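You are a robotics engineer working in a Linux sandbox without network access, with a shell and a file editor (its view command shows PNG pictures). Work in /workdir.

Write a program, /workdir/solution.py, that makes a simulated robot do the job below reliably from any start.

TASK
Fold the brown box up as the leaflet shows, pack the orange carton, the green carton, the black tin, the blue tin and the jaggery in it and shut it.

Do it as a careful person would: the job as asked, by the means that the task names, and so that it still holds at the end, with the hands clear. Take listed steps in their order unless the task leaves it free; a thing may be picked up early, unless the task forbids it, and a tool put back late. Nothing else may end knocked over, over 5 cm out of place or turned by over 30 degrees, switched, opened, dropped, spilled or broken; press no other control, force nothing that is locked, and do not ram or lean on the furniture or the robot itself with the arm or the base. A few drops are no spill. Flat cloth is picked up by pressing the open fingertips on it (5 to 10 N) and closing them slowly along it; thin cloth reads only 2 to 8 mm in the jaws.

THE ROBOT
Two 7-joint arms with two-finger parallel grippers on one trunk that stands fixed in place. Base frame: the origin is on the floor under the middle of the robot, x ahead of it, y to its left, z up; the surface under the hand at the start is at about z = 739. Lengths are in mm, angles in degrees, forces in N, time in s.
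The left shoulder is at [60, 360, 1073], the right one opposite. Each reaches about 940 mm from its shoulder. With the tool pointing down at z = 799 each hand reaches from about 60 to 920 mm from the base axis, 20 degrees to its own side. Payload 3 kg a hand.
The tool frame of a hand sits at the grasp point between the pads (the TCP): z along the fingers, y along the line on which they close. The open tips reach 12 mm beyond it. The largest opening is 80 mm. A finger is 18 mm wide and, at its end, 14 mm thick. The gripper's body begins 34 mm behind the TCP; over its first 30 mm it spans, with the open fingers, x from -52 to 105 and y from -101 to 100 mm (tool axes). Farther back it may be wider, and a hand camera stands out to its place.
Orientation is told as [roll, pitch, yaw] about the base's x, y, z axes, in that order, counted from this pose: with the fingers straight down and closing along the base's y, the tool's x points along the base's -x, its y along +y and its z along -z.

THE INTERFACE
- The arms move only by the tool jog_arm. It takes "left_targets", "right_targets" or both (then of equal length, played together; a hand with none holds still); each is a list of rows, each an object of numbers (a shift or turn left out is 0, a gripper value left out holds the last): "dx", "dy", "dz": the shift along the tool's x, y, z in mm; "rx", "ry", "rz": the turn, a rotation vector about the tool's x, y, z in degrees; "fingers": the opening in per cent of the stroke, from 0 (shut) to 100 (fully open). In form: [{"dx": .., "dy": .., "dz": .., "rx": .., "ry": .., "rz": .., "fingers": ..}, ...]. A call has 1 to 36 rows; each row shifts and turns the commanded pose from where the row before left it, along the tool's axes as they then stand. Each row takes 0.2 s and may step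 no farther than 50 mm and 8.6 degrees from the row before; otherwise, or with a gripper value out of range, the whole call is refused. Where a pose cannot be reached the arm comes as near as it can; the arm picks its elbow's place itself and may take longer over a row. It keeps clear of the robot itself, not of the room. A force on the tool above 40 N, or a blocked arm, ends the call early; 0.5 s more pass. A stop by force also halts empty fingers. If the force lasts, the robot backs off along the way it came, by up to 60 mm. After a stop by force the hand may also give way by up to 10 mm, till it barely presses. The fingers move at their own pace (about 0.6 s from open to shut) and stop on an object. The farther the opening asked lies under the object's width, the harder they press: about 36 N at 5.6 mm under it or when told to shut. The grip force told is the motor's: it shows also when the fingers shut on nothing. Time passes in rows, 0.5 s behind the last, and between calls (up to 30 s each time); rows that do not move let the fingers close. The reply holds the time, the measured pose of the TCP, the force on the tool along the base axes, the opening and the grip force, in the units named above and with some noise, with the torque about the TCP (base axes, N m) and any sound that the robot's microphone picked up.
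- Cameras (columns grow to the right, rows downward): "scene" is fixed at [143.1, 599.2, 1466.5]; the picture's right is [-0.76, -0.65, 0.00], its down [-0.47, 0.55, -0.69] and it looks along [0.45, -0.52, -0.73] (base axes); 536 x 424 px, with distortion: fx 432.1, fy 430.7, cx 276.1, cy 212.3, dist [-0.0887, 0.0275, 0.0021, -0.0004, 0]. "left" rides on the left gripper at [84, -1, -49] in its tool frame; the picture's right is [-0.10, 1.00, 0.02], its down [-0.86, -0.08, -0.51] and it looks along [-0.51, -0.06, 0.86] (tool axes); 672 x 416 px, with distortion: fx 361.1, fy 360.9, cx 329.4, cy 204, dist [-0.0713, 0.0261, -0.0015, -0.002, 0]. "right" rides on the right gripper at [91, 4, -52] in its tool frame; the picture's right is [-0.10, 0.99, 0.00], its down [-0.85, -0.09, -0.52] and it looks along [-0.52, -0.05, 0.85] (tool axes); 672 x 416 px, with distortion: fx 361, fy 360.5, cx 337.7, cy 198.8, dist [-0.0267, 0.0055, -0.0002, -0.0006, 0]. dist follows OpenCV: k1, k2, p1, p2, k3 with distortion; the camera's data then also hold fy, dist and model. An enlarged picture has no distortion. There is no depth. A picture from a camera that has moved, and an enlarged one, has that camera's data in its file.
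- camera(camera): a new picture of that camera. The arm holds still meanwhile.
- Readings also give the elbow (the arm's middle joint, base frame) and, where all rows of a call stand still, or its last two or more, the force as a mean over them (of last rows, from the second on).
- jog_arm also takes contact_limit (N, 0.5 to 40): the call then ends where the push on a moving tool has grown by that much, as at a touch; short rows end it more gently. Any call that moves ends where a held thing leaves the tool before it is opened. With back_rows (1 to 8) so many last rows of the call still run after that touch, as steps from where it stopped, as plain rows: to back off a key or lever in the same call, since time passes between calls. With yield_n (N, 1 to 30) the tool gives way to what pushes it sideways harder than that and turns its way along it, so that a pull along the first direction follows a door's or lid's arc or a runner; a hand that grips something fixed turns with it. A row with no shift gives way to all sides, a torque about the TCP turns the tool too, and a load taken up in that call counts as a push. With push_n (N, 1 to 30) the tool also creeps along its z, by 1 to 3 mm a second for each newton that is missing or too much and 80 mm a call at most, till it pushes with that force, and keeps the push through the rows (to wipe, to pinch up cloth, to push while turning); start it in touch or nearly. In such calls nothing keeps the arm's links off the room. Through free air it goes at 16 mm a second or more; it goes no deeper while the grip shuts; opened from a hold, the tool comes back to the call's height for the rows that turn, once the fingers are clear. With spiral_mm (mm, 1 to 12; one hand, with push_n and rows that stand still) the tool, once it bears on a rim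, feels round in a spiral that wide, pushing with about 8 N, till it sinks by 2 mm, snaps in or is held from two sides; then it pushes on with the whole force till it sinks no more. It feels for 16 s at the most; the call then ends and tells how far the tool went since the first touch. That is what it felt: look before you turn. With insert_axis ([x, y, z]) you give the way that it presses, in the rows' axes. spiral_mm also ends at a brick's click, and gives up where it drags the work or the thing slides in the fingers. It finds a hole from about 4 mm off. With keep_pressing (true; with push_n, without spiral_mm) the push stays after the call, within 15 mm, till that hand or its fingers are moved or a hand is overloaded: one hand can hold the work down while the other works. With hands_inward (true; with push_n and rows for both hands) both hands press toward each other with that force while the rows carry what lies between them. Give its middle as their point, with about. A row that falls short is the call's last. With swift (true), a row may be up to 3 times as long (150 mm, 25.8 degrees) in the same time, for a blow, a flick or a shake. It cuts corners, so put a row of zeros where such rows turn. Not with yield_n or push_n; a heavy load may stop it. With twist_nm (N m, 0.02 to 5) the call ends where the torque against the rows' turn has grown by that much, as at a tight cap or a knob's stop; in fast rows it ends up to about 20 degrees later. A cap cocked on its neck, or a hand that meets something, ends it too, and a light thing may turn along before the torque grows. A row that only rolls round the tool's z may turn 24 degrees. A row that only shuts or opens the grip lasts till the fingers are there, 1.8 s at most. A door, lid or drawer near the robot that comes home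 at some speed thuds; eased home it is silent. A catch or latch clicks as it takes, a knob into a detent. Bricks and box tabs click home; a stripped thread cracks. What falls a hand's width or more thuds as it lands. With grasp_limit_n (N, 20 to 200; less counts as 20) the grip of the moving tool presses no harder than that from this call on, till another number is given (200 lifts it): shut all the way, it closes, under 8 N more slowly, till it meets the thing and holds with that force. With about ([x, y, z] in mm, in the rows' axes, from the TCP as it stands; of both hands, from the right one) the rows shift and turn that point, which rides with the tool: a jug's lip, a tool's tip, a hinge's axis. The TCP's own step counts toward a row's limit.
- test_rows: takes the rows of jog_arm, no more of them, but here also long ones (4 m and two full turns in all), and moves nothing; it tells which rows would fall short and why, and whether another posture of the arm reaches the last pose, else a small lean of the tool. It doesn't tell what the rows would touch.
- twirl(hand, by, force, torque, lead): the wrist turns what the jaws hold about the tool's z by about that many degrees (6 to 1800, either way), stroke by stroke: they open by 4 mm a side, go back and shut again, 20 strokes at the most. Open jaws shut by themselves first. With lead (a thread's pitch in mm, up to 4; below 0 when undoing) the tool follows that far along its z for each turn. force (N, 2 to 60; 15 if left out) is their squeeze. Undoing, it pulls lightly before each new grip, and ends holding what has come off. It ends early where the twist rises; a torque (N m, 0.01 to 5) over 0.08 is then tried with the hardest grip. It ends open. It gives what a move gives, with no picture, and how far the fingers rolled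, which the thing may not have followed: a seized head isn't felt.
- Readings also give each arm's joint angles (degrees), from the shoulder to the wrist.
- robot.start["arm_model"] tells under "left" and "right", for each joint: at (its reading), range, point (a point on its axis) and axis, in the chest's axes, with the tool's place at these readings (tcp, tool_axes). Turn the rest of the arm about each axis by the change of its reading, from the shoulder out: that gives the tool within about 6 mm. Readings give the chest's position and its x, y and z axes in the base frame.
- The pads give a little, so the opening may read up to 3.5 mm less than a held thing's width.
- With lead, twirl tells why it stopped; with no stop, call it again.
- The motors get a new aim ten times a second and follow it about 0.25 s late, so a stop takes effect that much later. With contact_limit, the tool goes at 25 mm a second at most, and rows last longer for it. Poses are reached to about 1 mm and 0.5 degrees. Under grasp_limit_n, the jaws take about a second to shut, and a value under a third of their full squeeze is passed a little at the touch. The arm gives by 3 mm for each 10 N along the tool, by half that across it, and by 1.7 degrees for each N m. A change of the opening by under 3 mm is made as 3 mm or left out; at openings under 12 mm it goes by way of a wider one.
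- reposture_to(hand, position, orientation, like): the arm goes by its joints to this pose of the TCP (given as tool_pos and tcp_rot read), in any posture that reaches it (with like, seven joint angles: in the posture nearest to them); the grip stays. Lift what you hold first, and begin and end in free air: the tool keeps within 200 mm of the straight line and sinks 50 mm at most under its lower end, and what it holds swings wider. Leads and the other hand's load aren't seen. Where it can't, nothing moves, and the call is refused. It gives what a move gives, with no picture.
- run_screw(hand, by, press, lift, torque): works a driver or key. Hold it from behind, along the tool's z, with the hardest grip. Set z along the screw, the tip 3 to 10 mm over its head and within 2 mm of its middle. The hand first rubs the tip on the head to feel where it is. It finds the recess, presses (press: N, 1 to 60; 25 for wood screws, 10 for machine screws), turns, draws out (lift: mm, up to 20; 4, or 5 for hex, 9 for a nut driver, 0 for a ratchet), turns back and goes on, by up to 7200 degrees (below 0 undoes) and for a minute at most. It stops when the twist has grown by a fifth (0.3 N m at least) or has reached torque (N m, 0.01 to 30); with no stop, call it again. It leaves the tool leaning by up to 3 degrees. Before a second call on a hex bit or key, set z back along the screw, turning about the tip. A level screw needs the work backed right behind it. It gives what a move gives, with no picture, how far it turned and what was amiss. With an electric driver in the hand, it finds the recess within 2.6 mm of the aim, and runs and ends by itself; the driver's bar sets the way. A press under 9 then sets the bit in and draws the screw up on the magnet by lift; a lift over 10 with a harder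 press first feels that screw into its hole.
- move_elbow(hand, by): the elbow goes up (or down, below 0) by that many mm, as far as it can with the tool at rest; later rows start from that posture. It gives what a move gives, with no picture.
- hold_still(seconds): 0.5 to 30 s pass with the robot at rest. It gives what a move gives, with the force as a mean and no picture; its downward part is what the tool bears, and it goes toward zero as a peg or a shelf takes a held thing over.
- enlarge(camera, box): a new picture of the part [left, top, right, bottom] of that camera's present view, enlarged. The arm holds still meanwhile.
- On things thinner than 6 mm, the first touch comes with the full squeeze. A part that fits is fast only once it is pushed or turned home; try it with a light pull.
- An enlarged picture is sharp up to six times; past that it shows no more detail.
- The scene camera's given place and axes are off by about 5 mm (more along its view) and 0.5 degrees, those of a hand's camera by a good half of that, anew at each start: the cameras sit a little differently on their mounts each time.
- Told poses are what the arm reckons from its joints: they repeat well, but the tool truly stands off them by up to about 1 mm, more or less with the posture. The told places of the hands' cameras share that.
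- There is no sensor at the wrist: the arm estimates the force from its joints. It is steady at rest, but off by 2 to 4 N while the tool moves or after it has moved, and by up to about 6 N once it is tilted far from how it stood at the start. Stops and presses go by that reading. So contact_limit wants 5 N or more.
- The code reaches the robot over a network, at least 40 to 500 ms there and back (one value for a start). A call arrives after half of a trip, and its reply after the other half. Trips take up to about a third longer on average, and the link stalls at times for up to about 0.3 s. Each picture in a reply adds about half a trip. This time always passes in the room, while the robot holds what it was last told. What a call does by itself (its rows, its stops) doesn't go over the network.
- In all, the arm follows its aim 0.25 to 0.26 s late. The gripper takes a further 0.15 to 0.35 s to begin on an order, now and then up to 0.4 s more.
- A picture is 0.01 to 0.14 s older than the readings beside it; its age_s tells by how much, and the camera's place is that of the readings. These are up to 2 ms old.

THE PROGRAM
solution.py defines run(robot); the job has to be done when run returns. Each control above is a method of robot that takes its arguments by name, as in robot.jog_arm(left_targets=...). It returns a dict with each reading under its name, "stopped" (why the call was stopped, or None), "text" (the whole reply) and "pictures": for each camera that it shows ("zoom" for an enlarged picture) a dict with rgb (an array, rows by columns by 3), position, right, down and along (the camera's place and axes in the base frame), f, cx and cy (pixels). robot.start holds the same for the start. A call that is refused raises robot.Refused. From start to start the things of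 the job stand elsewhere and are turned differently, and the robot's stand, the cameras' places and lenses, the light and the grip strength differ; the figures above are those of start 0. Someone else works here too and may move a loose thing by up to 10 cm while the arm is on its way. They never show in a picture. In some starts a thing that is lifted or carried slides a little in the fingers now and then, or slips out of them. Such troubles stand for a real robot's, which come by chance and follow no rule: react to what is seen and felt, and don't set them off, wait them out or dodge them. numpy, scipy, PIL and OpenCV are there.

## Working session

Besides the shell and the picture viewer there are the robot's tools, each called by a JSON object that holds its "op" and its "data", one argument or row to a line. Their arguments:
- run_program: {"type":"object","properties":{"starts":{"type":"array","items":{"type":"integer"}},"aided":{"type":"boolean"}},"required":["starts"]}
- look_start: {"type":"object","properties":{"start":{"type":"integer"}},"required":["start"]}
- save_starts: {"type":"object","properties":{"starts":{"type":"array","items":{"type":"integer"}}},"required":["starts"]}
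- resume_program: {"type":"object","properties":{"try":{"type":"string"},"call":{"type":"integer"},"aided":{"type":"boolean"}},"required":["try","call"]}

Start 0 reads:
clock: 0.0
left_tool_pos: [564.1, 152.8, 1015.5]
left_tcp_rot: [0.0, 0.0, 0.1]
left_ft_force: [0.0, 0.0, 0.0]
left_torque: [0.0, 0.0, 0.0]
left_opening: 79.9
left_finger_force: 0.2
left_joint angles: [17.1, 3.0, 5.3, 123.4, -0.3, 53.6, 22.6]
left_elbow: [152.0, 323.9, 1383.9]
right_tool_pos: [541.0, -377.7, 1037.6]
right_tcp_rot: [0.0, 0.0, 0.0]
right_ft_force: [0.0, 0.0, 0.0]
right_torque: [0.0, 0.0, 0.0]
right_opening: 79.9
right_finger_force: 0.0
right_joint angles: [-2.5, -9.0, 0.4, 134.1, 0.1, 55.0, -2.2]
right_elbow: [91.9, -361.0, 1398.1]
chest position: [-0.0, -0.1, 1073.0]
chest axes: [[1.0, 0.0002, 0.0], [-0.0002, 1.0, 0.0], [0.0, 0.0, 1.0]]
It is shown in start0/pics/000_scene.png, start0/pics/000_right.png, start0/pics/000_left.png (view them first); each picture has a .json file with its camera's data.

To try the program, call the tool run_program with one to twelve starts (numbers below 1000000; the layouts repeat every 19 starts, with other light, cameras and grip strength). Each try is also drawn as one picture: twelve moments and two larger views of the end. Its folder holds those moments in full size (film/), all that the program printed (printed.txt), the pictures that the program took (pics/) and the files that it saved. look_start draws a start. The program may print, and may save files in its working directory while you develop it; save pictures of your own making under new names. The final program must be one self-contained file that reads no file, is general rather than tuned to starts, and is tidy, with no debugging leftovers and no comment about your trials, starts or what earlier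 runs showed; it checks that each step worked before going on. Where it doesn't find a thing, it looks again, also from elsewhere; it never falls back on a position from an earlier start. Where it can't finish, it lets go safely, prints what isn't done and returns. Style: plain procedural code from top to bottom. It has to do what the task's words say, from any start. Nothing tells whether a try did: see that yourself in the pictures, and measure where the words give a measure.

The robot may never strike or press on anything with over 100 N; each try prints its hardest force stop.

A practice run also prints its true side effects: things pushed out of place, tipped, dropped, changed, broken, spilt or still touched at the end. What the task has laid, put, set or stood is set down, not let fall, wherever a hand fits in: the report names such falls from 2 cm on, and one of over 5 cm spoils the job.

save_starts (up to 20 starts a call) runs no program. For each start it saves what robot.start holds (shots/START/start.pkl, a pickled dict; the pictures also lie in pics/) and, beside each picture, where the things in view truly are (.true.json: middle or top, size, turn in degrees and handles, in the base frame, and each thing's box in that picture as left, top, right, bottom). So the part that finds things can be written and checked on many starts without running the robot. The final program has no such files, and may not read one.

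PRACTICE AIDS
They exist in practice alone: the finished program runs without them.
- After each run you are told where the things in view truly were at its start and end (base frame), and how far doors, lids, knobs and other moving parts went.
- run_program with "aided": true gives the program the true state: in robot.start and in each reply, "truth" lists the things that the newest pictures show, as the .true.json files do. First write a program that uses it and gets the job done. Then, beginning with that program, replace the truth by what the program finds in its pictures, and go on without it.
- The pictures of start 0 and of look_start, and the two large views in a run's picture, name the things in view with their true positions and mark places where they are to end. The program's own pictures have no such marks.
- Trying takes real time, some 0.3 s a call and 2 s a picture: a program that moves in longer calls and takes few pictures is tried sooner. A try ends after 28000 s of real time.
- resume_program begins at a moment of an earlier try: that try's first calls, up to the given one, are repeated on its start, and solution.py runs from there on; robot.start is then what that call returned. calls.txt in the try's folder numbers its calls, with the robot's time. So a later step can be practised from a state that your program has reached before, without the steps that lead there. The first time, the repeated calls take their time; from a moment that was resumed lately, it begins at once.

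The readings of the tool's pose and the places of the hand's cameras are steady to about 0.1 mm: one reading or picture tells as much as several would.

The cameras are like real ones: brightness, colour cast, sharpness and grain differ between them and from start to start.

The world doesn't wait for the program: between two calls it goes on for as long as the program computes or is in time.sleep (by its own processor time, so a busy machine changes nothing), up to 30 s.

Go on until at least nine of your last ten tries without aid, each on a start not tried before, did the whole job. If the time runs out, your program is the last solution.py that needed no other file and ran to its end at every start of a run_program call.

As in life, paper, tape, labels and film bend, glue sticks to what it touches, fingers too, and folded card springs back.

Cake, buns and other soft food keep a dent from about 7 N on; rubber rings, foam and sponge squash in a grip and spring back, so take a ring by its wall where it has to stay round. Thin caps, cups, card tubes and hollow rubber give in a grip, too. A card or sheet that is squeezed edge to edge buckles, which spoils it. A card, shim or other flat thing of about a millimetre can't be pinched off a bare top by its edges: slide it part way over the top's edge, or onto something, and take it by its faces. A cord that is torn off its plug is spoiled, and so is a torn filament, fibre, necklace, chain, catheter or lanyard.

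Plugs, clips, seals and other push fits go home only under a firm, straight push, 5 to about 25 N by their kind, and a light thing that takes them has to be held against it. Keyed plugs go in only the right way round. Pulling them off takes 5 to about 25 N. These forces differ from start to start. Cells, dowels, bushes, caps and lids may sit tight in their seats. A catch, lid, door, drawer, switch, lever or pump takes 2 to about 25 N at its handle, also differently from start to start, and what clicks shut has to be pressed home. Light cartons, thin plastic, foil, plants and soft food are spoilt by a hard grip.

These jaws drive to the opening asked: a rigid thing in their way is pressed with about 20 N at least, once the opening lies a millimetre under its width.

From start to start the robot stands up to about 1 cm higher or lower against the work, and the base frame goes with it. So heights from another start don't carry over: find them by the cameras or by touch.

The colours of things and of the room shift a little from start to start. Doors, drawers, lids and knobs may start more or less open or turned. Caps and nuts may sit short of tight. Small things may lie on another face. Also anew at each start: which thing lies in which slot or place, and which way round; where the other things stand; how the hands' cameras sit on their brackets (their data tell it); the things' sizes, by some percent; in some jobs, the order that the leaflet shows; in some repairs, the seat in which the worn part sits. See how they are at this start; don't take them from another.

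```bash
cd /workdir; ls -laR . | head -50; cat start0/pics/*.json; nproc; free -g; python3 -c "import cv2, scipy, numpy; print(cv2.__version__, scipy.__version__, numpy.__version__)"
```

```text
.:
total 16
drwxr-xr-x  4 agent agent 4096 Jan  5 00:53 .
drwxr-xr-x 22 root  root  4096 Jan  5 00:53 ..
drwxr-xr-x  2 agent agent 4096 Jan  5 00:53 pics
drwxr-xr-x  3 agent agent 4096 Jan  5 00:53 start0

./pics:
total 8
drwxr-xr-x 2 agent agent 4096 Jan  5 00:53 .
drwxr-xr-x 4 agent agent 4096 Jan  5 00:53 ..

./start0:
total 12
drwxr-xr-x 3 agent agent 4096 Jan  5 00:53 .
drwxr-xr-x 4 agent agent 4096 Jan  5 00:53 ..
drwxr-xr-x 2 agent agent 4096 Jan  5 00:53 pics

./start0/pics:
total 1020
drwxr-xr-x 2 agent agent   4096 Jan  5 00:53 .
drwxr-xr-x 3 agent agent   4096 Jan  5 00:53 ..
-rw-r--r-- 1 agent agent    276 Jan  1  1970 000_left.json
-rw-r--r-- 1 agent agent 307332 Jan  1  1970 000_left.png
-rw-r--r-- 1 agent agent    274 Jan  1  1970 000_right.json
-rw-r--r-- 1 agent agent 404027 Jan  1  1970 000_right.png
-rw-r--r-- 1 agent agent    276 Jan  1  1970 000_scene.json
-rw-r--r-- 1 agent agent 306342 Jan  1  1970 000_scene.png
{"position": [480.7, 150.0, 1065.6], "right": [0.0953, 0.9954, -0.0167], "down": [0.8564, -0.0734, 0.5111], "along": [0.5075, -0.063, -0.8593], "f": 361.1, "cx": 329.4, "cy": 204.0, "fy": 360.9, "dist": [-0.0713, 0.0261, -0.0015, -0.002, 0], "model": "radial", "age_s": 0.017}{"position": [449.6, -374.5, 1089.7], "right": [0.1013, 0.9949, 0.0031], "down": [0.85, -0.0881, 0.5194], "along": [0.5171, -0.05, -0.8545], "f": 361.0, "cx": 337.7, "cy": 198.8, "fy": 360.5, "dist": [-0.0267, 0.0055, -0.0002, -0.0006, 0], "model": "radial", "age_s": 0.022}{"position": [143.1, 599.2, 1466.5], "right": [-0.7617, -0.6479, 0.0], "down": [-0.4698, 0.5523, -0.6886],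 "along": [0.4462, -0.5245, -0.7251], "f": 432.1, "cx": 276.1, "cy": 212.3, "fy": 430.7, "dist": [-0.0887, 0.0275, 0.0021, -0.0004, 0], "model": "radial", "age_s": 0.049}2
               total        used        free      shared  buff/cache   available
Mem:               3           0           3           0           0           3
Swap:              0           0           0
4.12.0 1.16.1 2.3.5
```

View /workdir/start0/pics/000_scene.png

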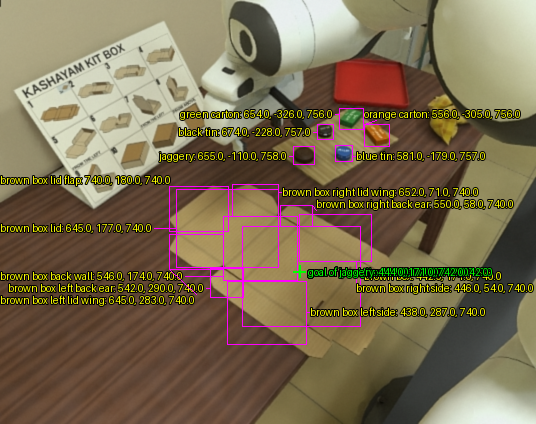

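View /workdir/start0/pics/000_right.png

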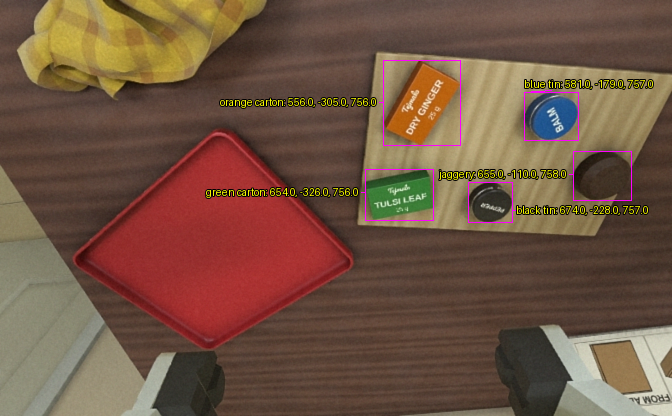

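View /workdir/start0/pics/000_left.png

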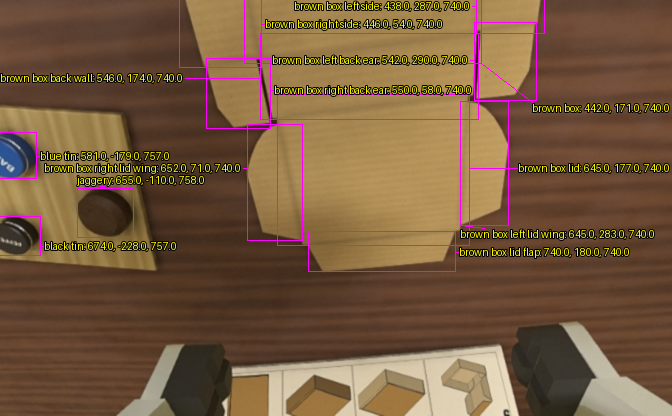

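{"op": "save_starts", "data": {
  "starts": [0,1,2,3,4,5,6,7,8,9,10,11,12,13,14,15,16,17,18]
}}

```text
shots/0: start.pkl, pics/000_scene.true.json, pics/000_right.true.json, pics/000_left.true.json
shots/1: start.pkl, pics/000_scene.true.json, pics/000_right.true.json, pics/000_left.true.json
shots/2: start.pkl, pics/000_scene.true.json, pics/000_right.true.json, pics/000_left.true.json
shots/3: start.pkl, pics/000_scene.true.json, pics/000_right.true.json, pics/000_left.true.json
shots/4: start.pkl, pics/000_scene.true.json, pics/000_right.true.json, pics/000_left.true.json
shots/5: start.pkl, pics/000_scene.true.json, pics/000_right.true.json, pics/000_left.true.json
shots/6: start.pkl, pics/000_scene.true.json, pics/000_right.true.json, pics/000_left.true.json
shots/7: start.pkl, pics/000_scene.true.json, pics/000_right.true.json, pics/000_left.true.json
shots/8: start.pkl, pics/000_scene.true.json, pics/000_right.true.json, pics/000_left.true.json
shots/9: start.pkl, pics/000_scene.true.json, pics/000_right.true.json, pics/000_left.true.json
shots/10: start.pkl, pics/000_scene.true.json, pics/000_right.true.json, pics/000_left.true.json
shots/11: start.pkl, pics/000_scene.true.json, pics/000_right.true.json, pics/000_left.true.json
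shots/12: start.pkl, pics/000_scene.true.json, pics/000_right.true.json, pics/000_left.true.json
shots/13: start.pkl, pics/000_scene.true.json, pics/000_right.true.json, pics/000_left.true.json
shots/14: start.pkl, pics/000_scene.true.json, pics/000_right.true.json, pics/000_left.true.json
shots/15: start.pkl, pics/000_scene.true.json, pics/000_right.true.json, pics/000_left.true.json
shots/16: start.pkl, pics/000_scene.true.json, pics/000_right.true.json, pics/000_left.true.json
shots/17: start.pkl, pics/000_scene.true.json, pics/000_right.true.json, pics/000_left.true.json
shots/18: start.pkl, pics/000_scene.true.json, pics/000_right.true.json, pics/000_left.true.json
```

```bash
cd /workdir; cat > solution.py <<'EOF'
import numpy as np, pickle
def run(robot):
    print(robot.start['text'])
    print(robot.start.keys())
    print(robot.start['arm_model'])
    r = robot.enlarge(camera='scene', box=[10,15,210,215])
    r = robot.enlarge(camera='scene', box=[20,60,120,160])
    r = robot.enlarge(camera='scene', box=[100,20,200,120])
    r = robot.enlarge(camera='scene', box=[50,110,150,210])
    r = robot.enlarge(camera='scene', box=[110,80,210,180])
    r = robot.enlarge(camera='scene', box=[160,170,430,370])
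    print(r['text'])
EOF
```

```text
(no output)
```

{"op": "run_program", "data": {
  "starts": [0],
  "aided": true
}}

```text
start 0: the program ran to its end; ended at 2 s after 6 calls; force stops 0; side effects: none; picture: runs/002_start0/film.png
truly, at the start (base frame, mm): brown box middle [442.0, 171.0, 740.0], turned -88.0 degrees; orange carton middle [556.0, -305.0, 756.0], turned 149.0 degrees; brown box inside top [444.0, 171.0, 742.0], turned -88.0 degrees; green carton middle [654.0, -326.0, 756.0], turned 97.0 degrees; black tin middle [674.0, -228.0, 757.0], turned -113.0 degrees; blue tin middle [581.0, -179.0, 757.0], turned -148.0 degrees; jaggery middle [655.0, -110.0, 758.0], turned 79.0 degrees; brown box back wall middle [546.0, 174.0, 740.0], turned to -0.0 degrees (shut 90.0, open 0.0); brown box lid middle [645.0, 177.0, 740.0], turned to 0.0 degrees (shut 90.0, open 0.0); brown box right back ear middle [550.0, 58.0, 740.0], turned to 0.0 degrees (shut 90.0, open 0.0); brown box right lid wing middle [652.0, 71.0, 740.0], turned to 0.0 degrees (shut 90.0, open 0.0); brown box left back ear middle [542.0, 290.0, 740.0], turned to 0.0 degrees (shut 90.0, open 0.0); brown box left lid wing middle [645.0, 283.0, 740.0], turned to 0.0 degrees (shut 90.0, open 0.0); brown box right side middle [446.0, 54.0, 740.0], turned to -0.0 degrees (shut 90.0, open 0.0); brown box lid flap middle [740.0, 180.0, 740.0], turned to 0.0 degrees (shut 90.0, open 0.0); brown box left side middle [438.0, 287.0, 740.0], turned to -0.0 degrees (shut 90.0, open 0.0)
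truly, at the end (base frame, mm): brown box middle [442.0, 171.0, 740.0], turned -88.0 degrees; orange carton middle [556.0, -305.0, 756.0], turned 149.0 degrees; brown box inside top [444.0, 171.0, 742.0], turned -88.0 degrees; green carton middle [654.0, -326.0, 756.0], turned 97.0 degrees; black tin middle [674.0, -228.0, 757.0], turned -113.0 degrees; blue tin middle [581.0, -179.0, 757.0], turned -148.0 degrees; jaggery middle [655.0, -110.0, 758.0], turned 79.0 degrees; brown box back wall middle [546.0, 174.0, 740.0], turned to -0.0 degrees (shut 90.0, open 0.0); brown box lid middle [645.0, 177.0, 740.0], turned to 0.0 degrees (shut 90.0, open 0.0); brown box right back ear middle [550.0, 58.0, 740.0], turned to 0.0 degrees (shut 90.0, open 0.0); brown box right lid wing middle [652.0, 71.0, 740.0], turned to 0.0 degrees (shut 90.0, open 0.0); brown box left back ear middle [542.0, 290.0, 740.0], turned to 0.0 degrees (shut 90.0, open 0.0); brown box right side middle [446.0, 54.0, 740.0], turned to -0.0 degrees (shut 90.0, open 0.0); brown box left lid wing middle [645.0, 283.0, 740.0], turned to 0.0 degrees (shut 90.0, open 0.0); brown box lid flap middle [740.0, 180.0, 740.0], turned to 0.0 degrees (shut 90.0, open 0.0); brown box left side middle [438.0, 287.0, 740.0], turned to -0.0 degrees (shut 90.0, open 0.0)
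truly, parts that move: brown box back wall turns from 90 (shut) to 0 (open) degrees: -0 at the start, -0 to -0 on the way, -0 at the end; brown box lid turns from 90 (shut) to 0 (open) degrees: 0 at the start, 0 to 0 on the way, 0 at the end; brown box right back ear turns from 90 (shut) to 0 (open) degrees: 0 at the start, 0 to 0 on the way, 0 at the end; brown box right lid wing turns from 90 (shut) to 0 (open) degrees: 0 at the start, 0 to 0 on the way, 0 at the end; brown box left back ear turns from 90 (shut) to 0 (open) degrees: 0 at the start, 0 to 0 on the way, 0 at the end; brown box left lid wing turns from 90 (shut) to 0 (open) degrees: 0 at the start, 0 to 0 on the way, 0 at the end; brown box right side turns from 90 (shut) to 0 (open) degrees: -0 at the start, -0 to -0 on the way, -0 at the end; brown box lid flap turns from 90 (shut) to 0 (open) degrees: 0 at the start, 0 to 0 on the way, 0 at the end
ool_pos: [564.1, 152.8, 1015.5]
left_tcp_rot: [0.0, 0.0, 0.1]
left_ft_force: [0.0, 0.0, 0.0]
left_torque: [0.0, 0.0, 0.0]
left_opening: 79.9
left_finger_force: 0.2
left_joint angles: [17.1, 3.0, 5.3, 123.4, -0.3, 53.6, 22.6]
left_elbow: [152.0, 323.9, 1383.9]
right_tool_pos: [541.0, -377.7, 1037.6]
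right_tcp_rot: [0.0, 0.0, 0.0]
right_ft_force: [0.0, 0.0, 0.0]
right_torque: [0.0, 0.0, 0.0]
right_opening: 79.9
right_finger_force: 0.0
right_joint angles: [-2.5, -9.0, 0.4, 134.1, 0.1, 55.0, -2.2]
right_elbow: [91.9, -361.0, 1398.1]
chest position: [-0.0, -0.1, 1073.0]
chest axes: [[1.0, 0.0002, 0.0], [-0.0002, 1.0, 0.0], [0.0, 0.0, 1.0]]
dict_keys(['stopped', 'text', 'clock', 'left_tool_pos', 'left_tcp_rot', 'left_ft_force', 'left_torque', 'left_opening', 'left_finger_force', 'left_joint angles', 'left_elbow', 'right_tool_pos', 'right_tcp_rot', 'right_ft_force', 'right_torque', 'right_opening', 'right_finger_force', 'right_joint angles', 'right_elbow', 'chest position', 'chest axes', 'truth', 'pictures', 'arm_model'])
{'left': {'at': [17.12, 3.04, 5.28, 123.4, -0.33, 53.57, 22.63], 'range': [[-164.0, 164.0], [-99.0, 99.0], [-164.0, 164.0], [6.0, 174.0], [-164.0, 164.0], [-33.0, 179.0], [-209.0, 119.0]], 'point': [[60.0, 360.0, 0.0], [60.0, 360.0, 0.0], [76.0, 355.1, 315.6], [152.2, 323.7, 311.2], [482.9, 186.6, 149.6], [482.9, 186.6, 149.6], [564.1, 152.8, 42.6]], 'axis': [[0.0, 0.0, -1.0], [0.2943, 0.9557, 0.0], [-0.0507, 0.0156, -0.9986], [0.3809, 0.9246, -0.0049], [-0.7429, 0.3092, 0.5937], [0.384, 0.9233, -0.0003], [0.0, 0.0003, 1.0]], 'slides': [False, False, False, False, False, False, False], 'tcp': [564.1, 152.7, -57.4], 'tool_axes': [[-1.0, -0.0007, 0.0], [-0.0007, 1.0, -0.0003], [0.0, -0.0003, -1.0]]}, 'right': {'at': [-2.49, -9.02, 0.37, 134.1, 0.07, 54.95, -2.18], 'range': [[-164.0, 164.0], [-99.0, 99.0], [-164.0, 164.0], [6.0, 174.0], [-164.0, 164.0], [-33.0, 179.0], [-209.0, 119.0]], 'point': [[60.0, -360.0, 0.0], [60.0, -360.0, 0.0], [10.5, -357.8, 312.1], [91.9, -360.9, 325.0], [453.3, -374.4, 171.8], [453.3, -374.4, 171.8], [541.2, -377.7, 64.8]], 'axis':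 [[0.0, 0.0, 1.0], [0.0435, 0.9991, 0.0], [-0.1567, 0.0068, 0.9876], [0.0371, 0.9993, -0.001], [0.8178, -0.0309, -0.5747], [0.0377, 0.9993, -0.0001], [-0.0005, 0.0, -1.0]], 'slides': [False, False, False, False, False, False, False], 'tcp': [541.1, -377.7, -35.2], 'tool_axes': [[-1.0, -0.0004, 0.0005], [-0.0004, 1.0, 0.0], [-0.0005, 0.0, -1.0]]}}
1.95 times; it has an f, cx and cy of its own
```

```bash
cd /workdir; ls -R runs; cat runs/002_start0/calls.txt; cat shots/0/pics/000_scene.true.json; echo; cat shots/0/pics/000_left.true.json; python3 -c "
from PIL import Image
import glob
for f in sorted(glob.glob('runs/002_start0/pics/*.png')): print(f, Image.open(f).size)"; pip list 2>/dev/null
```

```text
runs:
002_start0

runs/002_start0:
calls.txt
film
film.png
pics
printed.txt
solution.py

runs/002_start0/film:
00_0s.png
01_0s.png
02_0s.png
03_0s.png
04_0s.png
05_0s.png
06_2s.png
07_2s.png
08_2s.png
09_2s.png
10_2s.png
11_2s.png

runs/002_start0/pics:
000_left.json
000_left.png
000_right.json
000_right.png
000_scene.json
000_scene.png
001_zoom.json
001_zoom.png
002_zoom.json
002_zoom.png
003_zoom.json
003_zoom.png
004_zoom.json
004_zoom.png
005_zoom.json
005_zoom.png
006_zoom.json
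006_zoom.png
1 0.1 s enlarge
2 0.6 s enlarge
3 0.9 s enlarge
4 1.2 s enlarge
5 1.5 s enlarge
6 1.9 s enlarge
{"time_s": 0.0, "things": [{"name": "brown box", "centre": [442.0, 171.0, 740.0], "size": [183.0, 158.0, 3.0], "yaw": -88.0, "tilt": 0, "foot_top_z": [739.0, 742.0], "box": [242, 226, 360, 326]}, {"name": "orange carton", "centre": [556.0, -305.0, 756.0], "size": [66.0, 40.0, 19.0], "yaw": 149.0, "tilt": 0, "foot_top_z": [747.0, 766.0], "box": [364, 124, 389, 146]}, {"name": "brown box inside", "top": [444.0, 171.0, 742.0], "size": [156.0, 121.0], "yaw": -88.0}, {"name": "green carton", "centre": [654.0, -326.0, 756.0], "size": [66.0, 40.0, 19.0], "yaw": 97.0, "tilt": 0, "foot_top_z": [747.0, 766.0], "box": [339, 108, 363, 129]}, {"name": "black tin", "centre": [674.0, -228.0, 757.0], "size": [41.0, 40.0, 19.0], "yaw": -113.0, "tilt": 0, "foot_top_z": [747.0, 766.0], "box": [317, 124, 333, 139]}, {"name": "blue tin", "centre": [581.0, -179.0, 757.0], "size": [41.0, 40.0, 19.0], "yaw": -148.0, "tilt": 0, "foot_top_z": [747.0, 766.0], "box": [335, 145, 352, 161]}, {"name": "jaggery", "centre": [655.0, -110.0, 758.0], "size": [53.0, 52.0, 21.0], "yaw": 79.0, "tilt": 0, "foot_top_z": [747.0, 768.0], "box": [293, 146, 314, 164]}, {"name": "brown box back wall", "centre": [546.0, 174.0, 740.0], "moves": "turns", "axis": [0.03, -1.0, 0.0], "pivot": [521.0, 173.0, 740.0], "now": -0.0, "shut_open": [90.0, 0.0], "box": [223, 216, 297, 280]}, {"name": "brown box lid", "centre": [645.0, 177.0, 740.0], "moves": "turns", "axis": [0.03, -1.0, 0.0], "pivot": [571.0, 175.0, 740.0], "now": 0.0, "shut_open": [90.0, 0.0], "box": [176, 189, 278, 267]}, {"name": "brown box right back ear", "centre": [550.0, 58.0, 740.0], "handles": [[571.0, 63.0, 740.0]], "moves": "turns", "axis": [0.03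, -1.0, 0.0], "pivot": [522.0, 56.0, 740.0], "now": 0.0, "shut_open": [90.0, 0.0], "box": [280, 205, 312, 226]}, {"name": "brown box right lid wing", "centre": [652.0, 71.0, 740.0], "handles": [[664.0, 57.0, 740.0]], "moves": "turns", "axis": [-1.0, -0.03, 0.0], "pivot": [648.0, 90.0, 740.0], "now": 0.0, "shut_open": [90.0, 0.0], "box": [232, 184, 278, 216]}, {"name": "brown box left back ear", "centre": [542.0, 290.0, 740.0], "handles": [[564.0, 281.0, 740.0]], "moves": "turns", "axis": [0.03, -1.0, 0.0], "pivot": [514.0, 290.0, 740.0], "now": 0.0, "shut_open": [90.0, 0.0], "box": [210, 268, 243, 297]}, {"name": "brown box left lid wing", "centre": [645.0, 283.0, 740.0], "handles": [[656.0, 299.0, 740.0]], "moves": "turns", "axis": [1.0, 0.03, 0.0], "pivot": [643.0, 264.0, 740.0], "now": 0.0, "shut_open": [90.0, 0.0], "box": [169, 234, 223, 269]}, {"name": "brown box right side", "centre": [446.0, 54.0, 740.0], "moves": "turns", "axis": [-1.0, -0.03, 0.0], "pivot": [445.0, 79.0, 740.0], "now": -0.0, "shut_open": [90.0, 0.0], "box": [299, 214, 371, 261]}, {"name": "brown box lid flap", "centre": [740.0, 180.0, 740.0], "handles": [[753.0, 181.0, 740.0]], "moves": "turns", "axis": [0.03, -1.0, 0.0], "pivot": [719.0, 180.0, 740.0], "now": 0.0, "shut_open": [90.0, 0.0], "box": [169, 186, 228, 231]}, {"name": "brown box left side", "centre": [438.0, 287.0, 740.0], "moves": "turns", "axis": [1.0, 0.03, 0.0], "pivot": [439.0, 262.0, 740.0], "now": -0.0, "shut_open": [90.0, 0.0], "box": [227, 281, 306, 344]}]}
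{"time_s": 0.0, "things": [{"name": "brown box", "centre": [442.0, 171.0, 740.0], "size": [183.0, 158.0, 3.0], "yaw": -88.0, "tilt": 0, "foot_top_z": [739.0, 742.0], "box": [244, -18, 481, 63]}, {"name": "orange carton", "centre": [556.0, -305.0, 756.0], "size": [66.0, 40.0, 19.0], "yaw": 149.0, "tilt": 0, "foot_top_z": [747.0, 766.0]}, {"name": "brown box inside", "top": [444.0, 171.0, 742.0], "size": [156.0, 121.0], "yaw": -88.0}, {"name": "green carton", "centre": [654.0, -326.0, 756.0], "size": [66.0, 40.0, 19.0], "yaw": 97.0, "tilt": 0, "foot_top_z": [747.0, 766.0]}, {"name": "black tin", "centre": [674.0, -228.0, 757.0], "size": [41.0, 40.0, 19.0], "yaw": -113.0, "tilt": 0, "foot_top_z": [747.0, 766.0], "box": [-11, 216, 40, 255]}, {"name": "blue tin", "centre": [581.0, -179.0, 757.0], "size": [41.0, 40.0, 19.0], "yaw": -148.0, "tilt": 0, "foot_top_z": [747.0, 766.0], "box": [-22, 132, 36, 178]}, {"name": "jaggery", "centre": [655.0, -110.0, 758.0], "size": [53.0, 52.0, 21.0], "yaw": 79.0, "tilt": 0, "foot_top_z": [747.0, 768.0], "box": [77, 188, 133, 237]}, {"name": "brown box back wall", "centre": [546.0, 174.0, 740.0], "moves": "turns", "axis": [0.03, -1.0, 0.0], "pivot": [521.0, 173.0, 740.0], "now": -0.0, "shut_open": [90.0, 0.0], "box": [260, 33, 478, 119]}, {"name": "brown box lid", "centre": [645.0, 177.0, 740.0], "moves": "turns", "axis": [0.03, -1.0, 0.0], "pivot": [571.0, 175.0, 740.0], "now": 0.0, "shut_open": [90.0, 0.0], "box": [277, 94, 469, 245]}, {"name": "brown box right back ear", "centre": [550.0, 58.0, 740.0], "handles": [[571.0, 63.0, 740.0]], "moves": "turns", "axis": [0.03, -1.0, 0.0], "pivot": [522.0, 56.0, 740.0], "now": 0.0, "shut_open": [90.0, 0.0], "box": [206, 58, 270, 128]}, {"name": "brown box right lid wing", "centre": [652.0, 71.0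, 740.0], "handles": [[664.0, 57.0, 740.0]], "moves": "turns", "axis": [-1.0, -0.03, 0.0], "pivot": [648.0, 90.0, 740.0], "now": 0.0, "shut_open": [90.0, 0.0], "box": [247, 124, 302, 240]}, {"name": "brown box left back ear", "centre": [542.0, 290.0, 740.0], "handles": [[564.0, 281.0, 740.0]], "moves": "turns", "axis": [0.03, -1.0, 0.0], "pivot": [514.0, 290.0, 740.0], "now": 0.0, "shut_open": [90.0, 0.0], "box": [474, 22, 536, 100]}, {"name": "brown box left lid wing", "centre": [645.0, 283.0, 740.0], "handles": [[656.0, 299.0, 740.0]], "moves": "turns", "axis": [1.0, 0.03, 0.0], "pivot": [643.0, 264.0, 740.0], "now": 0.0, "shut_open": [90.0, 0.0], "box": [460, 101, 508, 225]}, {"name": "brown box right side", "centre": [446.0, 54.0, 740.0], "moves": "turns", "axis": [-1.0, -0.03, 0.0], "pivot": [445.0, 79.0, 740.0], "now": -0.0, "shut_open": [90.0, 0.0], "box": [179, -19, 261, 67]}, {"name": "brown box lid flap", "centre": [740.0, 180.0, 740.0], "handles": [[753.0, 181.0, 740.0]], "moves": "turns", "axis": [0.03, -1.0, 0.0], "pivot": [719.0, 180.0, 740.0], "now": 0.0, "shut_open": [90.0, 0.0], "box": [308, 231, 455, 271]}, {"name": "brown box left side", "centre": [438.0, 287.0, 740.0], "moves": "turns", "axis": [1.0, 0.03, 0.0], "pivot": [439.0, 262.0, 740.0], "now": -0.0, "shut_open": [90.0, 0.0], "box": [476, -17, 544, 33]}]}runs/002_start0/pics/000_left.png (672, 416)
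runs/002_start0/pics/000_right.png (672, 416)
runs/002_start0/pics/000_scene.png (536, 424)
runs/002_start0/pics/001_zoom.png (536, 421)
runs/002_start0/pics/002_zoom.png (536, 421)
runs/002_start0/pics/003_zoom.png (536, 421)
runs/002_start0/pics/004_zoom.png (536, 421)
runs/002_start0/pics/005_zoom.png (536, 421)
runs/002_start0/pics/006_zoom.png (536, 421)
```

View /workdir/runs/002_start0/pics/001_zoom.png

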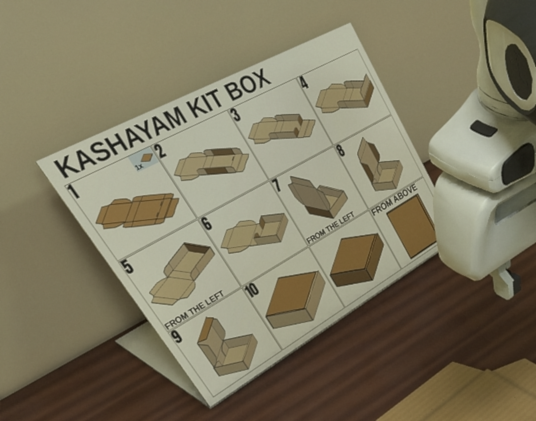

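View /workdir/runs/002_start0/pics/006_zoom.png

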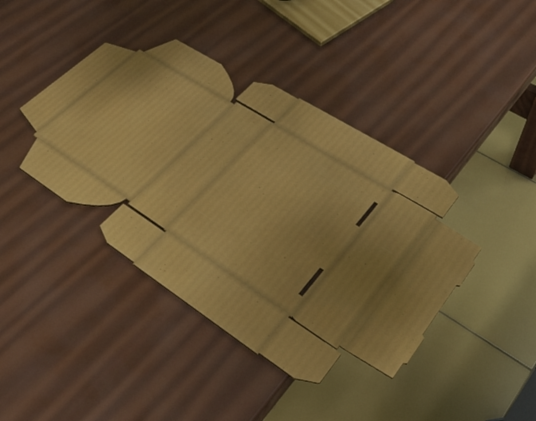

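```bash
cd /workdir; cat > mont.py <<'EOF'
import sys
from PIL import Image, ImageDraw
# usage: mont.py out cols scale files...
out, cols, sc = sys.argv[1], int(sys.argv[2]), float(sys.argv[3])
fs = sys.argv[4:]
ims = [Image.open(f).convert('RGB') for f in fs]
ims = [i.resize((int(i.width*sc), int(i.height*sc)), Image.LANCZOS) for i in ims]
w = max(i.width for i in ims); h = max(i.height for i in ims)
rows = (len(ims)+cols-1)//cols
M = Image.new('RGB', (w*cols, h*rows))
d = ImageDraw.Draw(M)
for k,i in enumerate(ims):
    M.paste(i, ((k%cols)*w, (k//cols)*h))
    p = fs[k].split('/')
    d.text(((k%cols)*w+3, (k//cols)*h+3), (p[1]+' ' if len(p)>2 else '')+p[-1], fill=(255,255,0))
M.save(out)
EOF
python3 mont.py /tmp/m.png 2 1.3 runs/002_start0/pics/00[2-5]_zoom.png
```

```text
(no output)
```

View /tmp/m.png

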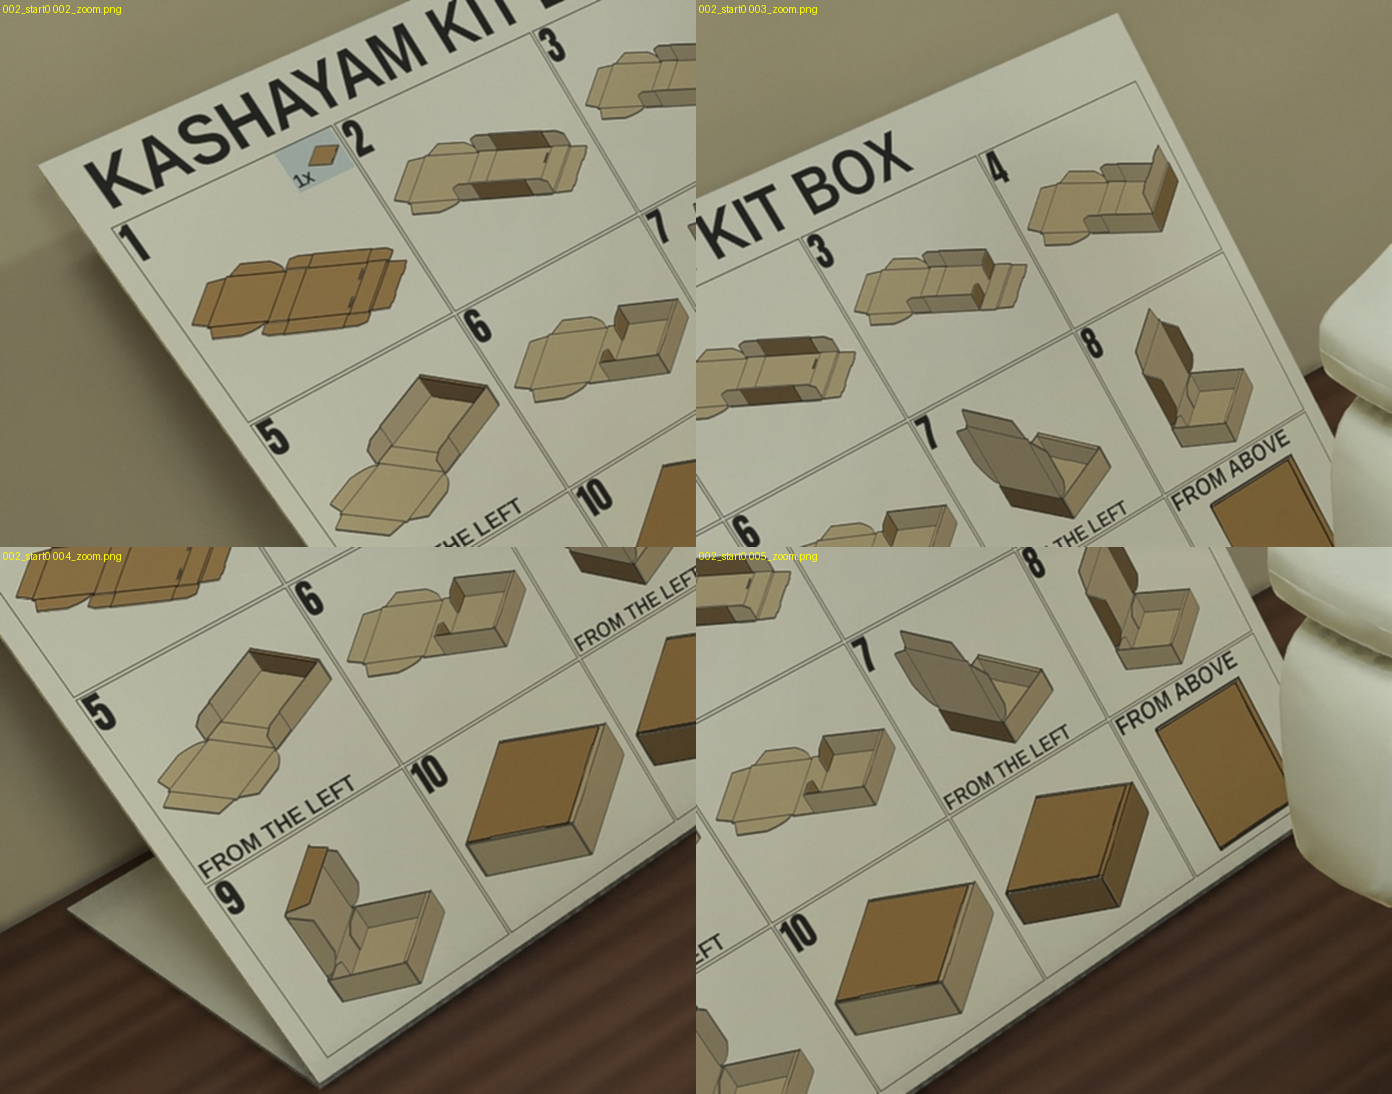

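```bash
cd /workdir; python3 mont.py /tmp/m.png 4 0.8 $(for i in $(seq 1 12); do echo shots/$i/pics/000_scene.png; done); python3 - <<'EOF'
import json, pickle, numpy as np
for s in range(19):
    T={}
    for c in ['scene','left','right']:
        for t in json.load(open(f'shots/{s}/pics/000_{c}.true.json'))['things']: T[t['name']]=t
    st=pickle.load(open(f'shots/{s}/start.pkl','rb'))
    b=T['brown box']
    print(s,b['centre'],b['size'],b['yaw'],T['brown box inside']['size'], [ (k[:3],[int(x) for x in T[k]['centre'][:2]]) for k in ['orange carton','green carton','black tin','blue tin','jaggery'] if k in T], st['left_tool_pos'], st['right_tool_pos'], st['pictures']['scene']['position'])
    print('    ', [ T[k]['size'] for k in ['orange carton','green carton','black tin','blue tin','jaggery'] if k in T], [k for k in T if not k.startswith('brown') and k not in ['orange carton','green carton','black tin','blue tin','jaggery']], [k[10:] for k in T if 'front' in k])
EOF
```

```text
0 [442.0, 171.0, 740.0] [183.0, 158.0, 3.0] -88.0 [156.0, 121.0] [('ora', [556, -305]), ('gre', [654, -326]), ('bla', [674, -228]), ('blu', [581, -179]), ('jag', [655, -110])] [564.1, 152.8, 1015.5] [541.0, -377.7, 1037.6] [ 143.1  599.2 1466.5]
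     [[66.0, 40.0, 19.0], [66.0, 40.0, 19.0], [41.0, 40.0, 19.0], [41.0, 40.0, 19.0], [53.0, 52.0, 21.0]] [] []
1 [561.0, 181.0, 751.0] [183.0, 158.0, 3.0] -73.0 [156.0, 121.0] [('ora', [575, -97]), ('gre', [588, -197]), ('bla', [635, -75]), ('blu', [648, -207]), ('jag', [737, -114])] [544.9, 182.3, 1069.6] [584.8, -332.1, 991.5] [ 242.8  689.8 1418.2]
     [[74.0, 44.0, 20.0], [74.0, 44.0, 20.0], [44.0, 43.0, 19.0], [44.0, 43.0, 19.0], [50.0, 49.0, 20.0]] ['remedy board'] ['front wall', 'left front ear', 'right front ear']
2 [522.0, 116.0, 735.0] [183.0, 158.0, 3.0] 7.0 [156.0, 121.0] [('ora', [603, -233]), ('gre', [572, -313]), ('bla', [509, -203]), ('blu', [471, -303]), ('jag', [417, -244])] [480.4, 61.5, 1009.8] [476.9, -317.4, 976.0] [  69.1  689.7 1395.3]
     [[75.0, 45.0, 19.0], [75.0, 45.0, 19.0], [42.0, 41.0, 19.0], [42.0, 41.0, 19.0], [56.0, 54.0, 21.0]] ['remedy board'] ['front wall', 'left front ear']
3 [477.0, 68.0, 736.0] [183.0, 158.0, 3.0] -133.0 [156.0, 121.0] [('ora', [476, -433]), ('gre', [417, -345]), ('bla', [530, -296]), ('blu', [548, -412]), ('jag', [622, -304])] [532.0, -14.3, 1069.8] [376.6, -387.8, 1046.0] [ 320.7  607.8 1452.4]
     [[67.0, 40.0, 19.0], [67.0, 40.0, 19.0], [42.0, 41.0, 21.0], [42.0, 41.0, 21.0], [53.0, 51.0, 20.0]] ['remedy board'] []
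4 [598.0, 171.0, 751.0] [183.0, 158.0, 3.0] 26.0 [156.0, 121.0] [('ora', [561, -263]), ('gre', [633, -197]), ('bla', [559, -141]), ('blu', [492, -206]), ('jag', [485, -113])] [636.7, 253.6, 1018.4] [565.0, -246.4, 1037.1] [ 324.1  809.8 1452.3]
     [[72.0, 43.0, 21.0], [72.0, 43.0, 21.0], [42.0, 41.0, 19.0], [42.0, 41.0, 19.0], [56.0, 54.0, 20.0]] ['remedy board'] ['right front ear', 'front wall']
5 [405.0, 227.0, 744.0] [183.0, 158.0, 3.0] -55.0 [156.0, 121.0] [('ora', [591, -13]), ('gre', [488, 5]), ('bla', [492, -72]), ('blu', [605, -114]), ('jag', [570, -170])] [486.5, 309.3, 986.8] [595.0, -163.0, 1014.7] [  71.5  698.9 1497.1]
     [[68.0, 41.0, 21.0], [68.0, 41.0, 21.0], [47.0, 46.0, 20.0], [47.0, 46.0, 20.0], [55.0, 54.0, 20.0]] ['remedy board'] []
6 [588.0, 180.0, 733.0] [183.0, 158.0, 3.0] -26.0 [156.0, 121.0] [('ora', [783, -147]), ('gre', [682, -99]), ('bla', [744, -214]), ('blu', [638, -166]), ('jag', [633, -265])] [602.4, 184.0, 1057.1] [530.1, -318.6, 1039.0] [ 107.4  675.2 1420.5]
     [[71.0, 42.0, 21.0], [71.0, 42.0, 21.0], [45.0, 44.0, 20.0], [45.0, 44.0, 20.0], [55.0, 53.0, 19.0]] [] ['front wall', 'right front ear']
7 [591.0, 204.0, 743.0] [183.0, 158.0, 3.0] -131.0 [156.0, 121.0] [('ora', [540, -14]), ('gre', [502, -117]), ('bla', [608, -76]), ('blu', [563, -151]), ('jag', [640, -197])] [504.5, 190.4, 1001.3] [577.8, -303.4, 1060.4] [ 802.3  798.  1401.8]
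     [[66.0, 40.0, 20.0], [66.0, 40.0, 20.0], [41.0, 40.0, 19.0], [41.0, 40.0, 19.0], [55.0, 53.0, 21.0]] [] ['right front ear', 'front wall', 'left front ear']
8 [629.0, 204.0, 747.0] [183.0, 158.0, 3.0] -61.0 [156.0, 121.0] [('ora', [533, -94]), ('gre', [544, -178]), ('bla', [625, -191]), ('blu', [614, -111]), ('jag', [681, -146])] [571.1, 171.8, 1051.2] [506.9, -179.2, 1074.1] [ 148.5  682.7 1329.3]
     [[75.0, 45.0, 20.0], [75.0, 45.0, 20.0], [42.0, 41.0, 20.0], [42.0, 41.0, 20.0], [50.0, 49.0, 20.0]] ['remedy board'] ['front wall', 'right front ear', 'left front ear']
9 [524.0, 251.0, 750.0] [183.0, 158.0, 3.0] 5.0 [156.0, 121.0] [('ora', [645, -177]), ('gre', [691, -114]), ('bla', [635, -76]), ('blu', [574, -144]), ('jag', [549, -18])] [641.9, 210.3, 988.2] [595.8, -227.0, 1016.0] [ 204.4  709.5 1554.5]
     [[73.0, 44.0, 19.0], [73.0, 44.0, 19.0], [45.0, 44.0, 20.0], [45.0, 44.0, 20.0], [55.0, 53.0, 20.0]] ['remedy leaflet', 'remedy board'] ['right front ear', 'front wall']
10 [497.0, 96.0, 742.0] [183.0, 158.0, 3.0] -54.0 [156.0, 121.0] [('ora', [565, -157]), ('gre', [650, -212]), ('bla', [642, -322]), ('blu', [526, -291]), ('jag', [550, -375])] [581.1, 110.2, 1040.3] [436.2, -381.6, 1040.2] [ 217.5  526.7 1529.1]
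     [[67.0, 40.0, 20.0], [67.0, 40.0, 20.0], [42.0, 41.0, 19.0], [42.0, 41.0, 19.0], [52.0, 50.0, 19.0]] ['remedy board'] ['front wall']
11 [446.0, 121.0, 742.0] [183.0, 158.0, 3.0] -82.0 [156.0, 121.0] [('ora', [510, -311]), ('gre', [564, -244]), ('bla', [508, -160]), ('blu', [465, -234]), ('jag', [438, -156])] [512.6, 162.6, 1052.7] [508.8, -333.5, 1001.6] [ 301.7  680.4 1554.7]
     [[75.0, 45.0, 19.0], [75.0, 45.0, 19.0], [42.0, 41.0, 20.0], [42.0, 41.0, 20.0], [49.0, 48.0, 21.0]] ['remedy board', 'yellow towel'] []
12 [377.0, 214.0, 741.0] [183.0, 158.0, 3.0] -84.0 [156.0, 121.0] [('ora', [575, -14]), ('gre', [553, -85]), ('bla', [678, -39]), ('blu', [657, -131]), ('jag', [750, -61])] [606.4, 248.4, 1055.7] [639.6, -154.8, 992.8] [ 196.7  813.5 1427.7]
     [[68.0, 41.0, 20.0], [68.0, 41.0, 20.0], [42.0, 40.0, 20.0], [42.0, 40.0, 20.0], [53.0, 52.0, 22.0]] ['remedy board', 'remedy leaflet'] []
13 [606.0, 252.0, 733.0] [183.0, 158.0, 3.0] 56.0 [156.0, 121.0] [('ora', [835, -233]), ('gre', [713, -264]), ('bla', [813, -124]), ('blu', [703, -188]), ('jag', [738, -74])] [657.0, 193.9, 1010.1] [617.7, -302.9, 1051.3] [ 131.4  674.6 1557.8]
     [[73.0, 44.0, 21.0], [73.0, 44.0, 21.0], [45.0, 44.0, 21.0], [45.0, 44.0, 21.0], [52.0, 50.0, 22.0]] [] ['front wall', 'left front ear', 'right front ear']
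14 [425.0, 259.0, 732.0] [183.0, 158.0, 3.0] -63.0 [156.0, 121.0] [('ora', [761, -77]), ('gre', [693, -168]), ('bla', [655, -53]), ('blu', [621, -155]), ('jag', [575, -45])] [539.4, 277.0, 1036.5] [600.4, -239.3, 1014.0] [  83.3  747.7 1378.4]
     [[71.0, 43.0, 21.0], [71.0, 43.0, 21.0], [45.0, 44.0, 21.0], [45.0, 44.0, 21.0], [55.0, 54.0, 21.0]] ['remedy board'] []
15 [457.0, 62.0, 732.0] [183.0, 158.0, 3.0] -106.0 [156.0, 121.0] [('ora', [462, -252]), ('gre', [418, -323]), ('bla', [561, -275]), ('blu', [493, -362]), ('jag', [605, -362])] [482.8, 47.4, 986.0] [406.9, -497.1, 1019.5] [ 202.7  685.4 1386.3]
     [[73.0, 44.0, 20.0], [73.0, 44.0, 20.0], [41.0, 40.0, 19.0], [41.0, 40.0, 19.0], [54.0, 53.0, 19.0]] [] ['front wall', 'right front ear']
16 [518.0, 111.0, 740.0] [183.0, 158.0, 3.0] -86.0 [156.0, 121.0] [('ora', [744, -231]), ('gre', [721, -153]), ('bla', [598, -153]), ('blu', [646, -273]), ('jag', [525, -240])] [514.8, 108.1, 1065.7] [547.2, -404.4, 999.0] [ 221.2  604.4 1338. ]
     [[67.0, 40.0, 20.0], [67.0, 40.0, 20.0], [41.0, 40.0, 20.0], [41.0, 40.0, 20.0], [55.0, 54.0, 21.0]] ['yellow towel', 'remedy board'] ['front wall', 'right front ear', 'left front ear']
17 [589.0, 204.0, 746.0] [183.0, 158.0, 3.0] -102.0 [156.0, 121.0] [('ora', [617, -193]), ('gre', [539, -198]), ('bla', [533, -90]), ('blu', [625, -89]), ('jag', [556, -31])] [500.1, 157.7, 1073.4] [597.5, -228.5, 1063.0] [ 712.1  712.1 1551.5]
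     [[69.0, 41.0, 20.0], [69.0, 41.0, 20.0], [43.0, 42.0, 21.0], [43.0, 42.0, 21.0], [51.0, 50.0, 22.0]] ['remedy board'] ['right front ear', 'front wall', 'left front ear']
18 [446.0, 258.0, 744.0] [183.0, 158.0, 3.0] -40.0 [156.0, 121.0] [('ora', [666, -11]), ('gre', [560, -35]), ('bla', [569, -93]), ('blu', [659, -103]), ('jag', [595, -201])] [562.6, 264.6, 1008.0] [588.2, -243.7, 1050.4] [ 296.2  -51.6 1792. ]
     [[72.0, 43.0, 19.0], [72.0, 43.0, 19.0], [41.0, 40.0, 21.0], [41.0, 40.0, 21.0], [53.0, 52.0, 19.0]] ['remedy board'] ['right front ear', 'front wall']
```

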